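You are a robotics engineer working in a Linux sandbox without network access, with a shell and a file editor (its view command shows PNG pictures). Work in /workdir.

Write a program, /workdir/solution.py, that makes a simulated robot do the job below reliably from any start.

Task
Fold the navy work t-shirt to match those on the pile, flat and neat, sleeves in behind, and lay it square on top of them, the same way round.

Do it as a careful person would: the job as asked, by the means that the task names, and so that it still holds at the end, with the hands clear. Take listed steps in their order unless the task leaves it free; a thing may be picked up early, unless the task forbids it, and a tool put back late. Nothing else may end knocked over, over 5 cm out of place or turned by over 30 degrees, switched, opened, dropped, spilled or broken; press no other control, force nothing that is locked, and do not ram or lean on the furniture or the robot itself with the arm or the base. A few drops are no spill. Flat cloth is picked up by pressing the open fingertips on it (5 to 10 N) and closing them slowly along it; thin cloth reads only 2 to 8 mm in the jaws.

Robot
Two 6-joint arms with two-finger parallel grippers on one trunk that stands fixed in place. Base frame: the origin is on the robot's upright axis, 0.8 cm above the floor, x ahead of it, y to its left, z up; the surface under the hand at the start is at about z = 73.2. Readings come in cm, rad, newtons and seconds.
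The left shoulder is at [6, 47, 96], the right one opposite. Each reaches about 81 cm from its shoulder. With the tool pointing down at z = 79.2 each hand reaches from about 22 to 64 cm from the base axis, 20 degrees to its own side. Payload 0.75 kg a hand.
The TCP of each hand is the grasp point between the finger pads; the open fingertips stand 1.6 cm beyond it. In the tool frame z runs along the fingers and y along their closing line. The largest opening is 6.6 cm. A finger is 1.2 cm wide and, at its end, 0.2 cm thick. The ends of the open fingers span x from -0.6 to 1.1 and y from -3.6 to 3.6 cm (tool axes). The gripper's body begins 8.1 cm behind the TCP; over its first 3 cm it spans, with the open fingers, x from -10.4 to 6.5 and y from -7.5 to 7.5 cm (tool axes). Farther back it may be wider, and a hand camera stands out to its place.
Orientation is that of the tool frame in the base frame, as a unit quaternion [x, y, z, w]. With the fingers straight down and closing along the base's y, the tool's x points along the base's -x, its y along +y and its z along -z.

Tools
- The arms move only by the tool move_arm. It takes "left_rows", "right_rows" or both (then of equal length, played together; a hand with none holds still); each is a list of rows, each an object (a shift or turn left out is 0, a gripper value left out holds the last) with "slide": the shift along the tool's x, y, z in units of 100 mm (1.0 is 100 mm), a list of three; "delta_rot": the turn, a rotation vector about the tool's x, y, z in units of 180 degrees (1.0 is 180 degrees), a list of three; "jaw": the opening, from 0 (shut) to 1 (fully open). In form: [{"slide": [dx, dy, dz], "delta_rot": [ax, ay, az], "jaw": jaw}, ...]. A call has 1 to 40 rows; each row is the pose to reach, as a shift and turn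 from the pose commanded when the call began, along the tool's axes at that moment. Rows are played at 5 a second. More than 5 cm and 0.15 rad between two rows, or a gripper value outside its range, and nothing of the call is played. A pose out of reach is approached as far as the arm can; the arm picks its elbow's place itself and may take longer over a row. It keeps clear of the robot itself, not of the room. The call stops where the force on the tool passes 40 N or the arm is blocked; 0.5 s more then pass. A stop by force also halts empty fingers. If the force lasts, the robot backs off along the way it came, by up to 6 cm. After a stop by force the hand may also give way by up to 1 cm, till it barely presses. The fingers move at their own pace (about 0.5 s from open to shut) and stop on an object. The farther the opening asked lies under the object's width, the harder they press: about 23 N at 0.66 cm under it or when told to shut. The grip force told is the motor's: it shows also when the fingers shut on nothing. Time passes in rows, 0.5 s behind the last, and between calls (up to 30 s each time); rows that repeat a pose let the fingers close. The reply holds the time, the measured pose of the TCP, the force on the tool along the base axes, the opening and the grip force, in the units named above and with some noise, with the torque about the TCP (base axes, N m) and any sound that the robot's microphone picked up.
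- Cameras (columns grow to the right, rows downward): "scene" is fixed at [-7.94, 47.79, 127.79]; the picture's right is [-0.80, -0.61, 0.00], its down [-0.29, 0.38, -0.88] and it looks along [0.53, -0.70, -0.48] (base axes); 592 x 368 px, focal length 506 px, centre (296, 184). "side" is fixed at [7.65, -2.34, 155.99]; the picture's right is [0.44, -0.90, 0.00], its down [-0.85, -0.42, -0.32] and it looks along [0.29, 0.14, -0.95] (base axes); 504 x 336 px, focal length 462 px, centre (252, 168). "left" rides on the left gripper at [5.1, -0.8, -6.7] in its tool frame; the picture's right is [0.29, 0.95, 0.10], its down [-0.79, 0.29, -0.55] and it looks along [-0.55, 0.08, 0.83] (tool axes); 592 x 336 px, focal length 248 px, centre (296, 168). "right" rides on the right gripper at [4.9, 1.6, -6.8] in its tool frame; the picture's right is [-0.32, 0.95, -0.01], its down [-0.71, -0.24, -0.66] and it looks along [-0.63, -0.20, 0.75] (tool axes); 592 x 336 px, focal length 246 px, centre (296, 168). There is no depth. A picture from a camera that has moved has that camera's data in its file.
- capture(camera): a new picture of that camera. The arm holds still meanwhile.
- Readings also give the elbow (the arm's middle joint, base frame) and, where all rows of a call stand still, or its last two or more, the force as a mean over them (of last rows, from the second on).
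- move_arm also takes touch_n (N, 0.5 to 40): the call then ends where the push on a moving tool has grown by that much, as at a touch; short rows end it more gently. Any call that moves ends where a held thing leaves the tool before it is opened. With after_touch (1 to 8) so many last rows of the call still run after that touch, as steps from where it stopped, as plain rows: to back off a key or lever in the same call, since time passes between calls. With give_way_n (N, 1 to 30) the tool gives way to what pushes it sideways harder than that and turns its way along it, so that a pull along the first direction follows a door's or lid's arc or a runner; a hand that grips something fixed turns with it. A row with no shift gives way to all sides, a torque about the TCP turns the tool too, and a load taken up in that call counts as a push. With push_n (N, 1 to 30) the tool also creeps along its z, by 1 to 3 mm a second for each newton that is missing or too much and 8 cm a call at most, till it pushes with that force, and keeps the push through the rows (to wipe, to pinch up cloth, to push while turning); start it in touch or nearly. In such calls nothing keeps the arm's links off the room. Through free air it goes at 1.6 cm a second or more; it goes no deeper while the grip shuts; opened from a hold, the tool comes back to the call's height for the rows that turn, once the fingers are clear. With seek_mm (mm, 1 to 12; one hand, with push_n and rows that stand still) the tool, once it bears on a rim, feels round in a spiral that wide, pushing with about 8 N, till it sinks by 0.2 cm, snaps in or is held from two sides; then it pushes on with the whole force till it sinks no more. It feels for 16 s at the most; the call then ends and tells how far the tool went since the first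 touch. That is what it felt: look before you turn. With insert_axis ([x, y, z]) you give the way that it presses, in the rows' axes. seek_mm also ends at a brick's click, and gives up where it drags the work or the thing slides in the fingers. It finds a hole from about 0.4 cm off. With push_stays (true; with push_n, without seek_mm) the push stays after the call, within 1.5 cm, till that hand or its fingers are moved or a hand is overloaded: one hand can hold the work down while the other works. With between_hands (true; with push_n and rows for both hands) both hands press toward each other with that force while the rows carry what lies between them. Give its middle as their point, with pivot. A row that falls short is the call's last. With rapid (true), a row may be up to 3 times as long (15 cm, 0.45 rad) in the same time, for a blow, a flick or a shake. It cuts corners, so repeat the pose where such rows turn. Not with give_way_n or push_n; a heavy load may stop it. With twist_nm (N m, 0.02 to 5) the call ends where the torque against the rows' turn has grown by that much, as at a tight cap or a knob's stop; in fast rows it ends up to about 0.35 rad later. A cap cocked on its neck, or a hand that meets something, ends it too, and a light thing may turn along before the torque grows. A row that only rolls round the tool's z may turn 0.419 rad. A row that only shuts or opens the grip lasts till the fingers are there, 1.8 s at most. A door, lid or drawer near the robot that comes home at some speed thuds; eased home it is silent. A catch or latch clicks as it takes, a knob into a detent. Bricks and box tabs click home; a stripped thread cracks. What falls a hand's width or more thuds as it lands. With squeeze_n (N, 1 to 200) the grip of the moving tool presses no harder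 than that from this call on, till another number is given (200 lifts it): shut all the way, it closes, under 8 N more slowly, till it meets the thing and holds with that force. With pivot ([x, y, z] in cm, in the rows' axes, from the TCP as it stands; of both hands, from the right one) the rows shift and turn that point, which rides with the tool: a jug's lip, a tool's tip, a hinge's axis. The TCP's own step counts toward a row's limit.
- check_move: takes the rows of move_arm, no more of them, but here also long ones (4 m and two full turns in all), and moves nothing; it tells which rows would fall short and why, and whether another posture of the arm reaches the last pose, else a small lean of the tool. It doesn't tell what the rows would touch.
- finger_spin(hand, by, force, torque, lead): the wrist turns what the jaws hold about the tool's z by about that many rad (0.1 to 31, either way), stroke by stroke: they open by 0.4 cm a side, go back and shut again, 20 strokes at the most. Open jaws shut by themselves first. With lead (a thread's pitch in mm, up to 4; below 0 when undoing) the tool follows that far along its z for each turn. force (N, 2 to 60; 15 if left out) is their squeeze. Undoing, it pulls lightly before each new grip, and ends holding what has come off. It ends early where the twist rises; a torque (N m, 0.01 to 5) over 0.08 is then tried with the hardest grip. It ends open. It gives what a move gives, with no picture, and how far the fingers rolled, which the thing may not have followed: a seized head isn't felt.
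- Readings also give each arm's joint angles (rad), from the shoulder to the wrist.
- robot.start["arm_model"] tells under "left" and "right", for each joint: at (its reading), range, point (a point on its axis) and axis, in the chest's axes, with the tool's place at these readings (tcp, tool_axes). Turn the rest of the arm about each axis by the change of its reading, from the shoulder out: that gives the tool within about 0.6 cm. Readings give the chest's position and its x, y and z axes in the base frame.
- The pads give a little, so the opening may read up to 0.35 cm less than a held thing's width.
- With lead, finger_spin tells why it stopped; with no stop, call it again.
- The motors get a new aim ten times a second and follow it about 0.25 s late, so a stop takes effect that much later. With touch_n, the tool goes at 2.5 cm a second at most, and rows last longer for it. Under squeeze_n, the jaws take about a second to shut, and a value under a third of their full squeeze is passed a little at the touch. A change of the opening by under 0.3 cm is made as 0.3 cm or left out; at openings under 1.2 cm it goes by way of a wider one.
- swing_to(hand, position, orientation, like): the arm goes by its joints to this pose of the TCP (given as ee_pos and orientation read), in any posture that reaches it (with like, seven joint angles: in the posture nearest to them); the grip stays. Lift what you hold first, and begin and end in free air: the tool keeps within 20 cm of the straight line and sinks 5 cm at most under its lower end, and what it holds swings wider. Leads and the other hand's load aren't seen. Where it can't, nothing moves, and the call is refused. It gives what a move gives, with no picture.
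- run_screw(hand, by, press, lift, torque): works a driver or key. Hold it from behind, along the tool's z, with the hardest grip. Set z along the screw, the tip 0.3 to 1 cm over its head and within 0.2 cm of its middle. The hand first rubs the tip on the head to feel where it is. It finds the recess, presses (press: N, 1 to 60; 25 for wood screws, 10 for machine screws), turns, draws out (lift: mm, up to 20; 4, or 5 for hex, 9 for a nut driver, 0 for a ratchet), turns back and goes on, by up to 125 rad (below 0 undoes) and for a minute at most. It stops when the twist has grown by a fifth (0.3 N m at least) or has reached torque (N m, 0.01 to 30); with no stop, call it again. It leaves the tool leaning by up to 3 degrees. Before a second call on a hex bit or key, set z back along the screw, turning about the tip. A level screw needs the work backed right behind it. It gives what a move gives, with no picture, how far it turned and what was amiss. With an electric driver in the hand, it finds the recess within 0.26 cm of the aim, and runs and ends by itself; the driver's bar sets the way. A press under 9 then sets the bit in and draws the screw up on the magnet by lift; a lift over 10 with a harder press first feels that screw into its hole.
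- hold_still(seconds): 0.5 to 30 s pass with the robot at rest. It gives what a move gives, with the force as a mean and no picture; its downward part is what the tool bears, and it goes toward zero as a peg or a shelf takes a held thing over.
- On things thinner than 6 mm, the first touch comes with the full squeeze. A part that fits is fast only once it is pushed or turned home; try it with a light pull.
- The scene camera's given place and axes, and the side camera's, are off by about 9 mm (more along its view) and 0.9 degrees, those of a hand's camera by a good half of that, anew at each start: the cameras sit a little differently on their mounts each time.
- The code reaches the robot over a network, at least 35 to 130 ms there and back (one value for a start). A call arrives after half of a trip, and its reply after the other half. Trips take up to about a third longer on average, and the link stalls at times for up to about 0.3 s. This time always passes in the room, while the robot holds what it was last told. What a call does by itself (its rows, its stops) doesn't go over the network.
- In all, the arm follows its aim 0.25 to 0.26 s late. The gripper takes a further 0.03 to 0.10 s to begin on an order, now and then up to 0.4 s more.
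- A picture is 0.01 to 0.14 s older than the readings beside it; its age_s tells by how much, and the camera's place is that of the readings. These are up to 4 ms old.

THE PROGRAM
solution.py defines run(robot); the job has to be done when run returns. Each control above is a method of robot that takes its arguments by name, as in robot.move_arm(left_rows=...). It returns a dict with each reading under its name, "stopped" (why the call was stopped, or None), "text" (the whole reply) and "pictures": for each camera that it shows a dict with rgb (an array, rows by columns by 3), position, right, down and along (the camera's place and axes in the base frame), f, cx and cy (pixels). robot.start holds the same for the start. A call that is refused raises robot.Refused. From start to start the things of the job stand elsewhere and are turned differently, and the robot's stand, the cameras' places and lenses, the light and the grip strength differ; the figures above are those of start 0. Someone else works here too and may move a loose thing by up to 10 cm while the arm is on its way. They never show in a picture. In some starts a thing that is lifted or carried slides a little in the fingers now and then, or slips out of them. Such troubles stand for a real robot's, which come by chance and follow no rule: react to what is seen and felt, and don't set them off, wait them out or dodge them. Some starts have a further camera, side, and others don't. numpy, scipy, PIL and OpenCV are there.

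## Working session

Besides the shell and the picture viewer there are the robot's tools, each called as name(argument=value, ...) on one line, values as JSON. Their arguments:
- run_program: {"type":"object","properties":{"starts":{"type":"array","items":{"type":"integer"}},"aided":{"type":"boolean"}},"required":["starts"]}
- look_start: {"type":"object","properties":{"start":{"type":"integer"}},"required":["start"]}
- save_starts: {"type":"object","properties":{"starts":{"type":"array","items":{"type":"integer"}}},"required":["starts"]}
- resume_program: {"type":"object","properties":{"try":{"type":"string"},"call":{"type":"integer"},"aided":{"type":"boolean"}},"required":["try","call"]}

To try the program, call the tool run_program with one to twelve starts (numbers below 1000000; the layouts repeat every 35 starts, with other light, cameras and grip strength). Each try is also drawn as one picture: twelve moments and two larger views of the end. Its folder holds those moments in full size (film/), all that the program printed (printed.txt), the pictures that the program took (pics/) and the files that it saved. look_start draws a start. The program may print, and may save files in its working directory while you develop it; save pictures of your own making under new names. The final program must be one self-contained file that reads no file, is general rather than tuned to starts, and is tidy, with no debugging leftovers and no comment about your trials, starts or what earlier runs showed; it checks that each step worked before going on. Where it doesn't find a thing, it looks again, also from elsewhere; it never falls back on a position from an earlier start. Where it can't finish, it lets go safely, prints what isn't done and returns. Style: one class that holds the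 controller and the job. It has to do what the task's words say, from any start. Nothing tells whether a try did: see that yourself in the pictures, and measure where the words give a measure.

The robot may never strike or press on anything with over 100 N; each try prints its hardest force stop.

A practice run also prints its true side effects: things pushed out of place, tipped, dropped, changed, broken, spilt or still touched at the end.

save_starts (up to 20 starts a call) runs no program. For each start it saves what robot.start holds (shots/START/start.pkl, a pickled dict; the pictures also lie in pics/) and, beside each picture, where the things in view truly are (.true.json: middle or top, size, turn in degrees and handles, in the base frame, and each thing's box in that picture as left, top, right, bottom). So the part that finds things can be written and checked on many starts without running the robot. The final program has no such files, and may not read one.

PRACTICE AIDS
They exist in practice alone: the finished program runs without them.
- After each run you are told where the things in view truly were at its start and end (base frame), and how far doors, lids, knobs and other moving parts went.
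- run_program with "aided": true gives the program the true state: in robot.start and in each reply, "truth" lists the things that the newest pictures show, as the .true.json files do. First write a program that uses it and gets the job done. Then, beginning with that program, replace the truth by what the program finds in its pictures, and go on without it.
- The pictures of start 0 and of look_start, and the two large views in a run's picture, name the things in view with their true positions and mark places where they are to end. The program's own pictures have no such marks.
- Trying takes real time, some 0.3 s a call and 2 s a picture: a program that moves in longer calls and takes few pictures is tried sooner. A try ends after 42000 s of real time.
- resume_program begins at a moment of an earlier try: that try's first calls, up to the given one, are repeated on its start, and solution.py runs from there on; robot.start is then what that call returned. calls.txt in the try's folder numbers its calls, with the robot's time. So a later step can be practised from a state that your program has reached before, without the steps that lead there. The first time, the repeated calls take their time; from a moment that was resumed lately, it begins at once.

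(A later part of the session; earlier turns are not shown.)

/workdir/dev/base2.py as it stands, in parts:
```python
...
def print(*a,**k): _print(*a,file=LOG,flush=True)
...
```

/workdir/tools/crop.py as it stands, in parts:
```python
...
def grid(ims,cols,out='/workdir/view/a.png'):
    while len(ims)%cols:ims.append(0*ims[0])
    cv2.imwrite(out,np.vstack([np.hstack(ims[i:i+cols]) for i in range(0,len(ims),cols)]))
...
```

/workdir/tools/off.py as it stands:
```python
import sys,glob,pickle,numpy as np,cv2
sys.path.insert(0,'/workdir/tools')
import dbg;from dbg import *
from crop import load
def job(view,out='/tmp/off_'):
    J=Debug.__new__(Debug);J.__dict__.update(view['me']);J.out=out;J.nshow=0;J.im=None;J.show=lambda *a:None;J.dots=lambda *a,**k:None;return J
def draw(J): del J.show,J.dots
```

```bash
cd /workdir && wc -l src/*.py && cat src/5_job.py
```

```text
  159 src/1_head.py
  206 src/2_motion.py
  169 src/3_vision.py
  170 src/4_find.py
  396 src/5_job.py
   70 src/9_debug.py
 1170 total
    # ---------------------------------------------------------------- the job

    def tour(self, lower):
        """Pictures of the table from many sides: those of the hands' cameras, and those of the fixed ones."""
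        views = []
        for hand in HANDS:
            self.swing(hand, (30, 45 * SIDE[hand], 113.4 - lower), attitude(0.), 0.)
            views.append(self.shoot(hand))
        fixed = [self.shoot(camera) for camera in ('scene', 'side') if camera in self.robot.start['pictures']]
        for hand in HANDS:
            for x, y, z, yaw, lean in OUTLOOKS:
                yaw *= SIDE[hand]
                self.swing(hand, (x, y * SIDE[hand], z - lower), attitude(yaw, lean, yaw + 180), yaw)
                views.append(self.shoot(hand))
        return views, fixed

    def survey(self):
        """Looks over the table, calibrates on that, measures table and pile, and tells how the shirt lies."""
        self.mark('survey')  #D
        for lower in (0, 2):
            views, fixed = self.tour(lower)
            if self.calibrate(views + fixed):
                break
        else:
            raise Setback('the pictures do not fit together')
        self.edge = self.find_edge(views)
        if abs(self.edge.deriv()(0)) > 0.4:
            raise Setback('the table stands so far askew that the hands cannot lay the shirt out on it')
        near = views[1:2] + views[-len(OUTLOOKS):]
        try:
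            self.measure_pile(near)
        except Setback:
            near, _ = self.search(self.measure_pile, {'right': (42, -42)}, {'right': (56, -42)})
        self.home = self.pile
        cloth, bare, _ = self.chart(views)
        free = places(cv2.erode(np.uint8(bare), disk(3.5)))
        spot = free[np.linalg.norm(free - (36, -22), axis=1).argmin()]
        top = self.feel(offset(self.pile[0], self.pile[1], -8), 4)
        self.table = self.feel(spot, 0)
        self.height = top - self.table
        self.learn_print(near, self.height)
        log('table', self.table, 'height', self.height, 'edge', self.edge.c); self.truth()  #D
        heap = places(self.beside_pile(cloth)).mean(0)
        return {h: heap + (-8, 14 * SIDE[h]) for h in HANDS}, False

    def find_pile(self, middle, angle):
        """Looks where the pile is, starting from where it should be."""
        views = []
        for ahead, left, enough in ((-7, -2, 0.8), (3, -2, 0.6), (-2, -14, 0.35)):
            views += self.look({'right': offset(middle, angle, ahead, left)}, 44)
            *pose, fit = self.match_pile(views, middle, angle)
            log('pile', pose[0], '%.1f fit %.2f' % (pose[1], fit)); self.truth(0)  #D
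            if fit > enough:
                self.pile = tuple(pose)
                return
        raise Setback('the pile is not in sight')

    def stroke(self, start, end):
        """The way (x, y, yaw) of finger tips that push the pile along an arc between two poses, and its cost."""
        shift, turn = end[0] - start[0], end[1] - start[1]
        way = wrap(bearing(shift) - start[1] - turn / 2 - 45) + 45
        lever = FRICTION_RADIUS ** 2 * np.radians(turn) * np.sinc(turn / 360) / (np.linalg.norm(shift) + 0.01)
        face = 90 * round(way / 90)
        back, half = self.size[::-1 if face % 180 else 1] / 2 + (2 * (face == 180), 0)
        ahead, left = heading(way - face)
        aside = -(lever + back * left) / ahead
        grip = offset((0, 0), face, -back, np.clip(aside, 4.5 - half, half - 4.5))
        poses = [arc(start, end, t) for t in np.linspace(0, 1, 7)]
        path = np.array([(*offset(*pose, *grip), pose[1] + face) for pose in poses])
        out = path[:, :2] - SHOULDER['right'][:2]
        faults = [abs(aside) - half + 3.5, (abs(way - face) - 28) / 3, np.linalg.norm(out, axis=1).max() - 60,
                  27 - path[:, 0].min(), path[:, 1].max() + 7, (abs(bearing(out.T) - path[:, 2]).max() - 160) / 3]
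        length = np.linalg.norm(np.diff(path[:, :2], axis=0), axis=1).sum()
        return path, 10 + length + length ** 2 / 30 + abs(way - face) / 5 + 30 * np.maximum(faults, 0).sum()

    def next_stroke(self, goal, slack):
        """Plans one or two strokes that push the pile near a pose: the first one's end and way, and their cost."""
        shift, turn = goal[0] - self.pile[0], goal[1] - self.pile[1]
        plans = []
        for miss in slack * np.array(list(itertools.product(np.linspace(-1, 1, 5), repeat=3))):
            end = goal[0] + miss[:2], goal[1] + 3 * miss[2]
            path, cost = self.stroke(self.pile, end)
            plans.append((end, path, cost + 12 * np.sum((miss / slack) ** 2)))
        for *aside, share in itertools.product(range(-12, 13, 2), range(-12, 13, 2), (0.2, 0.35, 0.5, 0.65, 0.8)):
            via = goal[0] - shift / 2 + aside, goal[1] - share * turn
            if abs(aside[1]) < abs(shift[1]) / 2 + 3 and via[0][0] > self.edge(via[0][1]) + 17:
                path, cost = self.stroke(self.pile, via)
                plans.append((via, path, cost + self.stroke(via, goal)[1]))
        return min(plans, key=lambda plan: plan[2])

    def push_pile(self, end, path):
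        """Pushes the pile by its side with the open fingers, and looks where it has got to."""
        log('stroke', self.pile, end, path[[0, -1]].ravel())  #D
        first, last = (offset(p, p[2], -self.top) for p in path[[0, -1]])
        if np.linalg.norm(first - SHOULDER['right'][:2]) > 70:
            raise Setback('the side of the pile is out of reach')
        self.go({'right': [(*first, 18, path[0, 2]), (*first, 1.7)]}, jaw=1)
        self.go({'right': [(*offset(p, p[2], 0.5), 1.7, p[2]) for p in path]}, step=2.5)
        self.go({'right': [(*last, 3), (*last, 18)]})
        self.find_pile(*end)

    def draw_pile(self, place):
        """Draws the pile straight to a place, with the finger tips on its top, and looks where it has got to."""
        log('draw', self.pile, place)  #D
        lead = unit(place - self.pile[0])
        self.press({'right': (self.pile[0] + 9 * lead, 0.)}, self.height, jaw=0.6, level=False)
        self.go({'right': [(*place + 10 * lead, self.aim['right'][0][2] - self.table)]}, step=2.5)
        self.go({'right': [(*place + 10 * lead, 14)]})
        self.find_pile(place, self.pile[1])

    def make_room(self):
        """Draws the pile aside if it stands where the shirt is to be laid out, or too far off to be pushed."""
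        self.mark('room')  #D
        (x, y), angle = self.pile
        leftmost = y + abs(heading(angle))[::-1] @ self.size / 2
        if x > 53 or leftmost > -23.5:
            self.draw_pile(np.array([max(min(x, 47), self.edge(y) + 18), y - max(leftmost + 27, 0)]))

    def docked(self):
        """Whether the pile stands where both hands reach it."""
        shift = offset(*self.pile, -self.size[0] / 2) - offset(*DOCK, -self.size[0] / 2)
        return np.hypot(np.linalg.norm(shift) / 4.5, (self.pile[1] - DOCK[1]) / 17) < 1

    def fetch_pile(self, pin):
        """Slides the pile to where both hands reach it, while the left hand keeps the shirt in its place.

        If someone else has moved the pile meanwhile, that place is the one to bring it back to.
        """
        self.mark('fetch')  #D
        untouched = self.pile is self.home
        self.find_pile(*self.pile)
        if untouched and not self.at_home():
            self.home = self.pile
        if self.docked():
            return
        self.press({'left': (pin, 20.)}, level=False)
        for _ in range(8):
            end, path, cost = self.next_stroke((DOCK[0] - (1.5, 0), DOCK[1] - 3), 2.5)
            log('cost %.0f' % cost)  #D
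            if cost < 60 + 2.5 * np.linalg.norm(DOCK[0] - self.pile[0]):
                self.push_pile(end, path)
            else:
                self.draw_pile(DOCK[0] - (3, (self.pile[1] - DOCK[1]) / 3.5))
            if self.docked():
                self.go({'left': [(*pin, 12)]})
                return
        raise Setback('the pile does not slide to where both hands reach it')

    def at_home(self):
        return np.linalg.norm(self.home[0] - self.pile[0]) < 2.5 and abs(self.home[1] - self.pile[1]) < 10

    def return_pile(self):
        """Pushes the pile back to where it stood."""
        self.mark('return')  #D
        for _ in range(8):
            if self.home is None or self.at_home():
                return
            self.push_pile(*self.next_stroke(self.home, 1.2)[:2])
        raise Setback('it does not slide there')

    def over(self, place, height):
        """The point at that height over a place, or higher where the pile is in the way."""
        gap = max(abs(local(place, *self.pile)) - self.size / 2)
        return *place, max(height, (self.height + 2.5) * (gap < 5))

    def find_hem(self, guess, strung_out):
        """The corners of the hem, and the views that show them. A corner too near the robot is first drawn out."""
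        def look():
            sights = [{h: guess[h] + (0, left) for h in HANDS} for left in (-6, 6)]
            return self.search(lambda seen: self.hem_corners(seen, guess, strung_out), *sights)

        views, corners = look()
        for h in HANDS:
            if corners[h][0] < 19.4:
                log('corners', corners); self.truth()  #D
                spot, way = np.array([20.7, corners[h][1] - 1.2 * SIDE[h]]), np.array([3.8, 6. * SIDE[h]])
                self.press({h: (spot, 0.)}, views=views)
                self.go({h: [(*spot + way, self.aim[h][0][2] - self.table), (*spot + way, 10)]}, step=2)
                drawn = corners[h] + way
                views, corners = look()
                if np.linalg.norm(corners[h] - drawn) > 4.5:
                    corners[h] = drawn
        log('corners', corners); self.truth()  #D
        return views, corners

    def spread(self, lie):
        """Lifts the shirt by the corners of its hem, and lays its lower half flat and face up, the hem farthest."""
        self.mark('spread')  #D
        views, corners = self.find_hem(*lie)
        yaw = bearing(corners['left'] - corners['right']) - 90
        self.pinch({h: (offset(corners[h], yaw, max(0.6, 20.3 - corners[h][0]), -0.35 * SIDE[h]), yaw) for h in HANDS},
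                   views, 0.6, lambda width, force: width > 0.12 and force > 12)
        drop, axis = np.array([max(25., self.edge(8) + 2), 8.]), -5.
        length = min(47, 73.5 - drop[0])

        def both(points, twist):
            return {h: [(*self.over(offset(drop, axis, ahead, (HEM / 2 - (1 if z < 10 else 1.8)) * SIDE[h]), z),
                         axis + twist * SIDE[h] * np.clip((70 - z) / 25, 0, 1)) for ahead, z in points] for h in HANDS}

        self.carry(both([(9, 35), (2, 70), (0, 72)], 0), hold=2)
        if var('drop', ''): self.glide({VAR['drop']: [self.aim[VAR.pop('drop')]] * 2}, jaw=0.5); raise Slipped('test')  #D
        self.carry(both([(0, 59), (0, length - 2), (length - 4, 4), (length, 2)], 80), step=3.5)
        self.let_go({h: np.array([0.5, 0.5 * SIDE[h]]) for h in HANDS})
        return {h: offset(drop, axis, length, HEM / 2 * SIDE[h]) for h in HANDS}

    def fold_in_half(self, corners):
        """Lifts the shirt at the middle of each side, and lays it down with its lower half beneath."""
        self.mark('half')  #D
        sights = [{h: corners[h] - (back, inward * SIDE[h]) for h in HANDS} for back, inward in ((14, 2), (36, 6))]
        views, ends = self.search(lambda seen: self.waist(seen, corners), *sights)
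        self.spy(); self.truth()  #D
        self.pinch({h: (ends[h], -90. * SIDE[h]) for h in HANDS}, views, 0.7, lambda width, force: width > 0.26)
        self.spy('left'); self.truth()  #D
        half, taut = np.linalg.norm(ends['left'] - ends['right']) / 2, 1.6
        neck, axis = np.array([32., -5.]), 14.

        def both(points):
            return {h: [(*self.over(offset(neck, axis, ahead, (half + more) * SIDE[h]), z), axis - 90 * SIDE[h])
                        for ahead, more, z in points] for h in HANDS}

        self.carry(both([(6, 0, 18), (-3, taut, 40.5), (-5, taut, 42.5)]), hold=2)
        self.spy('scene')  #D
        down_and_away = [(-4.7, taut, 36.8), (4.3, taut, 28.3), (29, taut, 3.2), (33, taut, 2), (35, 0.4, 1.7)]
        self.carry(both(down_and_away), step=3.5)
        self.let_go({h: np.array([0.5, 0.5 * SIDE[h]]) for h in HANDS})
        return neck, axis

    def fold_sides(self, pose):
        """Takes the half-folded shirt by its left fold line, at chest and waist, and folds it onto the pile."""
        self.mark('sides')  #D
        neck, axis = pose
        corner = offset(neck, axis, 35.5, HEM / 2)
        sights = {'left': corner - (8, 6), 'right': offset(neck, axis, 14, 1)}
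        _, (shoulder, waist) = self.search(lambda seen: (self.shoulder(seen, neck, axis), self.fold_end(seen, corner)),
                                           sights)
        self.spy(); self.truth()  #D
        length = np.linalg.norm(waist - shoulder)
        chest = shoulder + np.clip(1.2 * (length - 25.6), 0, 6) * unit(waist - shoulder)
        self.fetch_pile(shoulder + (1.5, -2))
        self.mark('sides')  #D
        views, waist = self.search(lambda seen: self.fold_end(seen, corner), sights)
        self.spy(); self.truth()  #D
        axis = bearing(waist - shoulder)
        log('span', length, np.linalg.norm(waist - shoulder), 'axis', axis)  #D
        self.go({'left': [(*waist - (4, 0), 16, axis - 90)]})
        chest = self.pinch({'right': (chest, self.easy_yaw('right', chest, axis))},
                           views, 1., lambda width, force: width + force / 130 > 0.65, 1.5 * heading(axis))['right']
        self.pinch({'left': (waist, self.easy_yaw('left', waist, axis - 90))},
                   None, 0.72, lambda width, force: width > 0.12)
        spare = np.linalg.norm(chest - shoulder)
        self.lay_on_pile((chest + waist) / 2, axis, length - spare, spare)

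    def lay_on_pile(self, start, axis, span, spare):
        """Hangs the shirt over the pile, and lays it down out and back, so that both its sides end up beneath.

        The hands hold it span apart along axis, round start, and spare short of the shoulder.
        On their way they lead a little toward the collar, since the hanging cloth trails toward the hem,
        the more so the more of it the left hand has gathered.
        """
        width, hang = self.size[1], (HEM + self.size[1]) / 2
        end, out = offset(*self.pile, -spare / 2 - 1.2, 4 - width / 2), self.pile[1] + 92
        lead = 0.22 * (self.pile[1] - DOCK[1]) + 0.35 * (self.pile[0] - DOCK[0])[1] - 0.65
        lead = min(lead + np.clip(6 * (self.grip('left')[0] - 0.38), -1, 1), 2.2)
        log('LEAD', lead)  #D

        def aside(hand, z, taut=2.4):
            return SIDE[hand] * (span + taut + z / 32) / 2

        def both(points):
            return {h: [np.r_[offset(end, out, ahead, aside(h, z, *taut) - drift), z + self.height]
                        for ahead, drift, z, *taut in points] for h in HANDS}

        shift = offset(end, self.pile[1], lead) - start
        up_and_over = [(start + moved * shift, axis + turned * (out + 90 - axis), z)
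                       for moved, turned, z in ((0, 0.15, 20), (0, 0.4, 56 + self.height), (1, 1, 55 + self.height))]
        self.carry({h: [(*offset(middle, angle, aside(h, z)), z, angle - 90 * (h == 'left'))
                        for middle, angle, z in up_and_over] for h in HANDS}, hold=8)
        self.spy('side', 'scene'); self.truth()  #D
        way_out = [(-0.7, lead, hang + 15), (10.8, lead + 1.2, hang + 1), (20.3, lead + 1.8, hang - 3.5),
                   (width + 0.7, lead + 2.7, width - 6.5)]
        way_back = [(width - 9.5, lead + 2.7, width - 2), (width - 14, lead + 2.7, width - 7.5), (4, 0, 5.5)]
        self.carry(both(way_out + way_back), step=3.2)
        behind = {h: np.r_[self.lag(h)[:2] @ heading(out) * heading(out), 0.6 * self.lag(h)[2]] for h in HANDS}
        self.carry({h: way + behind[h] for h, way in both([(0, 0, 3.3, 3), (0, 0, 3.1, 0)]).items()}, step=2.5)
        self.spy('side', 'scene', 'left', 'right')  #D
        self.let_go({'left': offset((0, 0), out, -0.4, 0.7), 'right': offset((0, 0), out, -1.5, -0.7)})
        self.go({'left': [(30, 30, 30, 0)], 'right': [(*self.aim['right'][0][:2], 26, 30)]})

    def pat(self):
        """Pats the folds along both sides flat."""
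        self.mark('pat')  #D
        way = [(*offset(*self.pile, ahead * side, (self.size[1] / 2 - 3.5) * side), self.height + z, self.pile[1] + 90)
               for side in (-1, 1) for ahead in np.array([-11, 0, 11]) - 2 * side for z in (10, 1.2, 1.1, 10)]
        self.go({'right': way}, jaw=1)

    def inspect(self):
        """Checks that the shirt lies on the pile, print up and the same way round, and takes its print for the pile's.

        Tells where along the pile its left side begins and ends, and how far it stands out at the most.
        """
        def measure(views):
            cloth, bare, marks = self.chart(views, self.height + 1.5)
            line = self.free_rim(cloth, bare, self.pile)
            ahead, left = line.T
            ends = ahead[(abs(left - 8.5) < 3) & (ahead < -8)], ahead[(abs(left - 10) < 1.5) & (ahead > 8)]
            middle, angle, fit = self.match([(marks, self.print)], *self.pile, 0.7)
            if min(map(len, ends)) < 3 or fit < 0.3 or np.linalg.norm(middle - self.pile[0]) > 5.5:
                raise Setback('it does not lie on the pile as the others do')
            log('inspect beyond %.1f ends %.1f %.1f fit %.2f angle %.1f' % ((abs(line) - self.size / 2).max(), *map(np.median, ends), fit, angle - self.pile[1]), local(middle, *self.pile)); self.spy('side', 'scene'); self.truth()  #D
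            self.learn_print(views, self.height + 1.5)
            return [np.median(end) for end in ends], (abs(line) - self.size / 2).max()

        self.mark('check')  #D
        return self.search(measure, *({'right': offset(*self.pile, ahead)} for ahead in (-7, 7)))[1]

    def tug(self, ahead, shift):
        """Pinches the shirt's left side that far along the pile, and draws it along by shift."""
        self.mark('tug')  #D
        spot = offset(*self.pile, ahead, self.size[1] / 2 - 1.2)
        way = np.sign(shift) * heading(self.pile[1])
        goal = spot + (abs(shift) + 0.5) * way
        log('TUG %.1f %.1f' % (ahead, shift))  #D
        self.go({'right': [(*spot, self.height + 10, self.pile[1] + 90), (*spot, self.height + 0.7)]}, jaw=0.7)
        self.glide({'right': [self.aim['right']] * 2}, jaw=0, squeeze_n=18)
        self.go({'right': [(*spot, self.height + 4), (*goal, self.height + 4), (*goal, self.height + 3)]}, step=2.5)
        self.let_go({'right': 0.5 * way})

    def square_up(self):
        """Pats the shirt flat, and sets it right while it lies askew on the pile."""
        for last in (False, False, False, True):
            self.pat()
            (bottom, top), beyond = self.inspect()
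            miss = (bottom + top) / 2
            if abs(miss) < 1.5 or last:
                break
            self.tug(top - 4.4 if miss < 0 else bottom + 3.8, -miss)
        if beyond > 3:
            raise Setback('it stands out beyond the pile')

    def stand_back(self, hands=HANDS):
        """Opens hands and lifts them clear."""
        ways = {}
        for h in hands:
            tip, rest = self.aim[h][0], np.array([32, 40 * SIDE[h]])
            ways[h] = [(*tip[:2] + 3 * unit(rest - tip[:2]), max(tip[2] - self.table, 15)), (*rest, 30, 0)]
        self.go(ways, jaw=1)

    def lay_down(self):
        """Frees the hands. If the shirt hangs from one, strings it out on the table, and tells how it should lie."""
        self.mark('lay')  #D
        hand = next((h for h in HANDS if self.holds(h) and self.tip(h)[2] > self.table + 15), None)
        self.stand_back([h for h in HANDS if h != hand])
        if hand is None:
            return None
        side = SIDE[hand]
        far, y = np.array([56 + 3 * side, 4 - 6 * side]), 10.5 + 31.5 * side
        near = np.array([max(27., self.edge(y) + 5), y])
        yaw, length = bearing(far - near), min(np.linalg.norm(far - near), 50)
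        way = [(50, 2 + 6 * side, 67, yaw), (*far + (-3, 3 * side), 61), (*far, length), self.over(near, 2)]
        self.go({hand: way}, step=3.5)
        self.let_go({hand: -heading(yaw)})
        return {h: offset(near, yaw - 5 * side, (HEM - 1.5) * (h != hand)) for h in HANDS}, True

    def fold(self):
        """The steps in their order. Each hands on what it knows of the shirt, and starts anew if the shirt is moved."""
        known = self.survey()
        self.make_room()
        for step in (self.spread, self.fold_in_half, self.fold_sides):
            for last in (False, False, False, True):
                try:
                    known = step(known)
                    break
                except Moved:
                    if last:
                        raise
                except Slipped:
                    if last or step != self.spread:
                        raise
                    known = self.lay_down() or known
        self.square_up()

    def run(self):
        for part, failure in ((self.fold, 'The shirt is not neatly folded on the pile'),
                              (self.lay_down, 'The shirt could not be laid down gently'),
                              (self.return_pile, 'The pile is not back in its place'),
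                              (self.stand_back, 'The hands are not clear')):
            try:
                part()
            except Exception as trouble:
                print(f'{failure}: {trouble}.')
                log('TROUBLE', trouble, traceback.format_exc()); self.spy('side', 'left', 'right')  #D
        self.spy('side', 'scene'); self.truth()  #D


def run(robot):
    ShirtFolder(robot).run()
```

```bash
cd /workdir && cat tools/fin.py tools/pk.py tools/crop.py tools/retd.py; python3 -c "
from PIL import Image
im=Image.open('runs/077_start491/film.png');print(im.size)"
```

```text
# views of a final-build run, recalibrated offline (needs shots/START/start.pkl or any start for the mount)
import sys,glob,json,pickle,os
sys.path.insert(0,'/workdir/tools')
from off import *
def views(run):
    s=run.split('start')[1];st=pickle.load(open(f'/workdir/shots/{s}/start.pkl','rb'))
    J=Debug.__new__(Debug);J.state=st;J.errors=np.zeros(44);J.table=74.;J.sent={h:J.reading(h) for h in HANDS}
    J.out='/tmp/off_';J.nshow=0;J.im=None;J.stage='x';J.show=lambda *a:None;J.dots=lambda *a,**k:None
    M={}
    for h in HANDS:
        p=st['pictures'][h];tip,A=J.reading(h);C=np.array([p['right'],p['down'],p['along']]).T;M[h]=C.T@A,C.T@(tip-np.array(p['position']))
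    V=[]
    for f in sorted(glob.glob(f'/workdir/runs/{run}/pics/*.png')):
        n,cam=os.path.basename(f)[:-4].split('_')
        if n=='000':continue
        v=json.load(open(f[:-3]+'json'));v['rgb']=cv2.imread(f)[...,::-1].copy();v['position']=np.array(v['position']);v['n']=int(n);v['cam']=cam
        v['levers']=np.zeros((6,44))
        if cam in HANDS:
            C=np.array([v['right'],v['down'],v['along']]).T
            v['levers'][:,ERRORS[cam]]=levers(cam,v['position']+C@M[cam][1],C@M[cam][0],v['position'])
        else: v['levers'][:,ERRORS[cam]]=FIXED_DOUBT
        V.append(v)
    H=[v for v in V if v['cam'] in HANDS];F=[v for v in V if v['cam'] not in HANDS]
    c=f'/workdir/runs/{run}/cal.pkl'
    if os.path.exists(c): J.errors,J.table=pickle.load(open(c,'rb'))
    else: assert J.calibrate(H[:14]+F[:2]);pickle.dump((J.errors,J.table),open(c,'wb'))
    J.edge=J.find_edge(H[:14]);J.measure_pile(H[1:2]+H[8:14]);J.home=J.pile;J.height=3.7;J.learn_print(H[1:2]+H[8:14],3.7)
    return J,H[14:]
# pk.py cols RUN:STAGE:CAM[:index] ... : packet seen from above in the true pile's frame, with the pile's true box
import sys,cv2,numpy as np
sys.path.insert(0,'/workdir/tools')
from crop import load,grid
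from scipy.spatial.transform import Rotation
def view(v,c,yaw,z,res=7,H=25):
    me=v['me'];ch=v['levers']@me['errors'];ax=Rotation.from_rotvec(ch[:3]).apply([v['right'],v['down'],v['along']])
    K=np.array([[v['f'],0,v['cx']],[0,v['f'],v['cy']],[0,0,1]]);a=np.radians(yaw)
    u=np.array([np.cos(a),np.sin(a),0]);w=np.array([-np.sin(a),np.cos(a),0])
    P=np.c_[-w/res,-u/res,np.r_[c[:2],z]+H*(u+w)-v['position']-ch[3:]]
    im=cv2.warpPerspective(v['rgb'],K@ax@P,(2*H*res,2*H*res),flags=cv2.INTER_CUBIC|cv2.WARP_INVERSE_MAP)
    im=np.uint8(np.clip(im[...,::-1]*(330/np.percentile(v['rgb'].reshape(-1,3),90,axis=0)[::-1]),0,255)).copy()
    cv2.rectangle(im,(int((H-14.3)*res),int((H-18.6)*res)),(int((H+14.3)*res),int((H+18.6)*res)),(0,0,255),1)
    return im
if __name__=='__main__':
    ims=[]
    for s in sys.argv[2:]:
        r,st,c,*i=s.split(':');V=load(r.replace('_','_start',1),st,[c])
        if not V:continue
        v=V[int(i[0]) if i else -1];p=v['things']['fold']
        im=view(v,np.array(p['centre']),p['yaw']+90,p['centre'][2]+2.2);cv2.putText(im,r+' '+c,(2,12),0,0.45,(0,0,255),1);ims.append(im)
    grid(ims,int(sys.argv[1]))
# crop.py x0 x1 y0 y1 z res cols  RUN:STAGE:CAM[:index] ...   top view of single calibrated views -> view/a.png
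import sys,glob,pickle,cv2,numpy as np
sys.path.insert(0,'/workdir/tools')
from scipy.spatial.transform import Rotation
def load(run,stage=None,cam=None):
    out=[];pics={}
    for f in sorted(glob.glob(f'/workdir/runs/{run}/pics/*.png')):
        if not f.split('/')[-1].startswith('000'):pics.setdefault(f[:-4].split('_')[-1],[]).append(f)
    cnt={}
    for f in sorted(glob.glob(f'/workdir/runs/{run}/v/*.pkl')):
        d=pickle.load(open(f,'rb'));v=d['view'];c=v['cam'];i=cnt.get(c,0);cnt[c]=i+1
        if (stage in(None,v['stage'])) and (cam is None or c in cam):
            v['file']=pics[c][i];v['rgb']=cv2.imread(pics[c][i])[...,::-1].copy();v['me']=m=d['me'];out.append(v)
            if 'fold' not in v['things'] and m['pile'] and m['height']: v['things']['fold']=dict(centre=[*m['pile'][0],m['table']+3.0],yaw=m['pile'][1]-90)
    return out
def top(v,x0,x1,y0,y1,z,res):
    me=v['me'];ch=v['levers']@me['errors'];ax=Rotation.from_rotvec(ch[:3]).apply([v['right'],v['down'],v['along']])
    K=np.array([[v['f'],0,v['cx']],[0,v['f'],v['cy']],[0,0,1]])
    P=np.c_[[0,-1/res,0],[-1/res,0,0],np.r_[x1,y1,me['table']+z]-v['position']-ch[3:]]
    im=cv2.warpPerspective(v['rgb'],K@ax@P,(int((y1-y0)*res),int((x1-x0)*res)),flags=cv2.INTER_CUBIC|cv2.WARP_INVERSE_MAP)
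    return np.uint8(np.clip(im[...,::-1]*(330/np.percentile(v['rgb'].reshape(-1,3),90,axis=0)[::-1]),0,255)).copy()
def grid(ims,cols,out='/workdir/view/a.png'):
    while len(ims)%cols:ims.append(0*ims[0])
    cv2.imwrite(out,np.vstack([np.hstack(ims[i:i+cols]) for i in range(0,len(ims),cols)]))
if __name__=='__main__':
    a=list(map(float,sys.argv[1:7]));ims=[]
    for s in sys.argv[8:]:
        r,st,c,*i=s.split(':');V=load(r.replace('_','_start'),st,[c])
        if not V:continue
        im=top(V[int(i[0]) if i else 0],*a);cv2.putText(im,r,(2,12),0,0.45,(0,0,255),1);ims.append(im)
    grid(ims,int(sys.argv[7]))
# retd.py RUNS: change of the packet's true corners by the return pushes
import sys,re,glob,json,numpy as np
np.set_printoptions(precision=1,suppress=True,sign=' ',linewidth=200)
def row(l):
    g=lambda k:np.array(json.loads(re.search(' '+k+r'=(\S+)',l)[1]))
    m=re.search(r'pile (\[.*\]) (\S+) low',l);p=np.array(json.loads(m[1]));a=np.radians(float(m[2]));M=np.array([[np.cos(a),-np.sin(a)],[np.sin(a),np.cos(a)]])
    c=(g('corners')[:,:2]-p[:2])@M;c=c[np.argsort(np.arctan2(c[:,1],c[:,0])%(2*np.pi))]
    return np.r_[c.ravel(),g('top_z')-p[2]]
D=[]
for r in sys.argv[1:]:
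  for f in sorted(glob.glob(f'/workdir/runs/{r}_start*/log.txt')):
    t=open(f).read();a=re.findall(r'^inspect.*\n(truth c.*)',t,re.M);b=re.findall(r'^truth c.*',t.split('=== return')[-1],re.M)
    if not a or not b or '=== return' not in t: continue
    d=row(b[-1])-row(a[-1]);D.append(d);S=[]
    for l in re.findall(r'^stroke.*',t.split('=== return')[-1],re.M):
        n=np.array(re.findall(r'-?\d+\.\d*',l.replace('float64','')),float);an=np.radians(n[2]);S.append((n[6:8]-n[:2])@np.array([[np.cos(an),-np.sin(an)],[np.sin(an),np.cos(an)]]))
    if abs(d[:8]).max()>1.2 or d[8]>0.5: print(f[14:26],d,row(a[-1])[[2,4]],*[s.round().astype(int) for s in S])
print(len(D),np.mean(D,0),np.std(D,0))
(1280, 1000)
```

View /workdir/runs/077_start491/film.png

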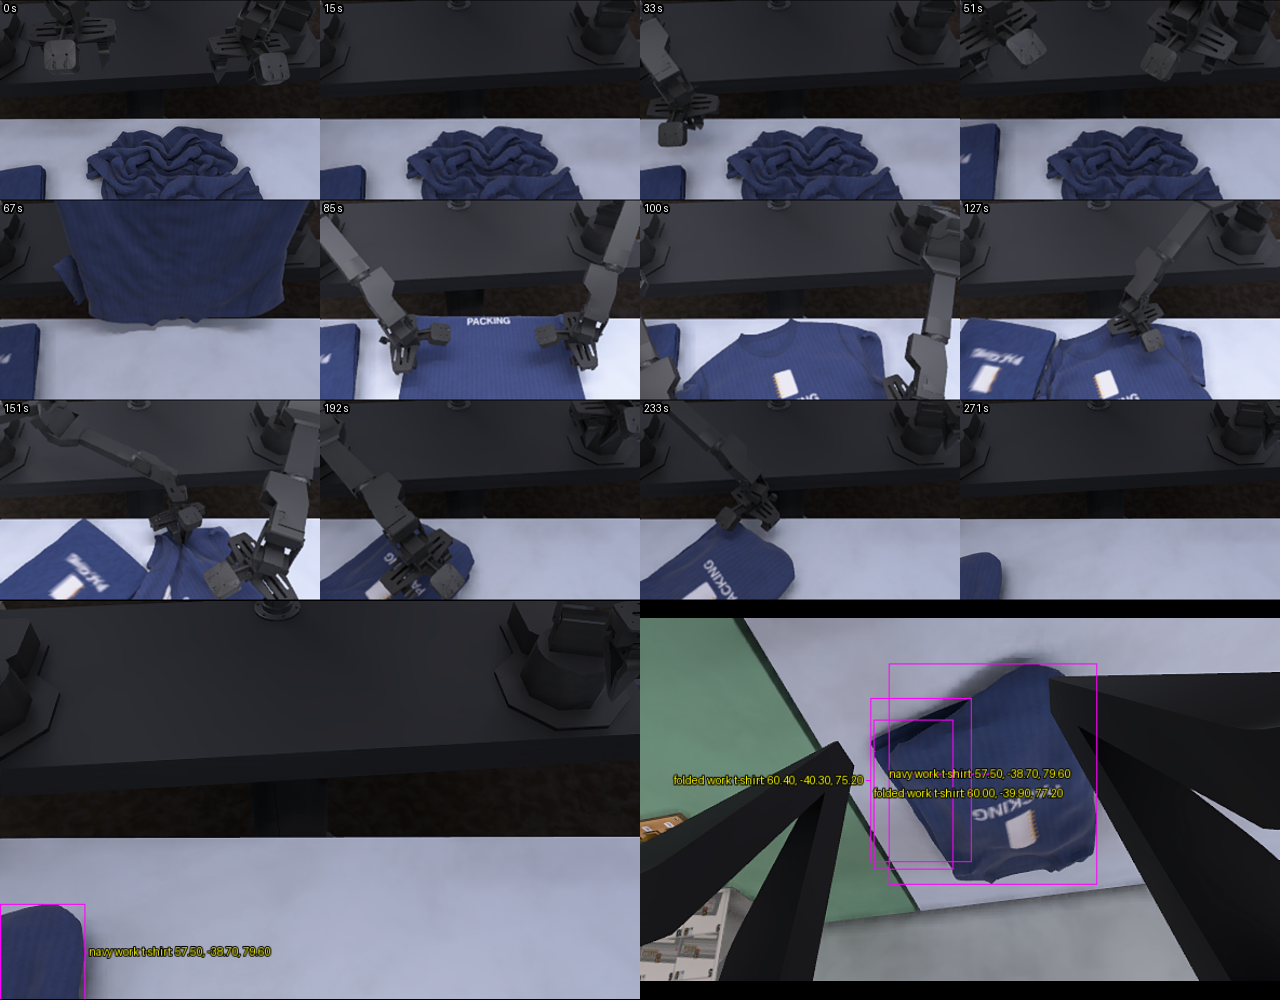

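```bash
cd /workdir && cat > tools/seq.py <<'EOF'
# seq.py RUN_startN [first] : all hand-camera pictures after the survey, as a contact sheet
import sys,glob,os,cv2,numpy as np
sys.path.insert(0,'/workdir/tools')
from crop import grid
ims=[]
for a in sys.argv[2:]:
    r,lo,hi=a.split(':')
    for f in sorted(glob.glob(f'/workdir/runs/{r.replace("_","_start")}/pics/*.png')):
        n,c=os.path.basename(f)[:-4].split('_')
        if int(lo)<=int(n)<=int(hi) and c in('left','right'):
            im=cv2.imread(f);im=np.uint8(np.clip(im*(300/np.percentile(im.reshape(-1,3),90,axis=0)),0,255));im=cv2.resize(im,(460,261),interpolation=cv2.INTER_AREA)
            cv2.putText(im,f'{r} {n} {c}',(2,12),0,0.45,(0,0,255),1);ims.append(im)
grid(ims,int(sys.argv[1]))
EOF
for s in 486 491 492 494; do ls runs/077_start$s/pics | grep png | tr '\n' ' ' | sed 's/.png//g' | cut -c 230-; echo; done; python3 tools/seq.py 4 077_491:84:400
```

```text
55_left 056_right 073_left 074_right 076_left 077_right 079_left 080_right 095_left 096_right 098_right 111_right 117_right 123_right 127_left 128_right 131_right 160_right 162_right 172_right 174_right 181_right 187_right 193_right 

63_right 065_left 066_right 080_left 081_right 083_left 084_right 086_left 087_right 099_left 100_right 103_right 112_right 119_right 122_left 123_right 127_right 151_right 153_right 163_right 165_right 172_right 178_right 184_right 

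59_right 066_left 067_right 069_left 070_right 072_left 073_right 087_left 088_right 090_left 091_right 093_left 094_right 106_left 107_right 110_right 119_right 125_right 129_left 130_right 133_right 158_right 160_right 167_right 173_right 179_right 185_right 

58_left 059_right 073_left 074_right 076_left 077_right 079_left 080_right 099_left 100_right 103_right 113_right 119_right 125_right 129_left 130_right 133_right 167_right 169_right 179_right 181_right 188_right 194_right 196_right 202_right 204_right 206_right 
```

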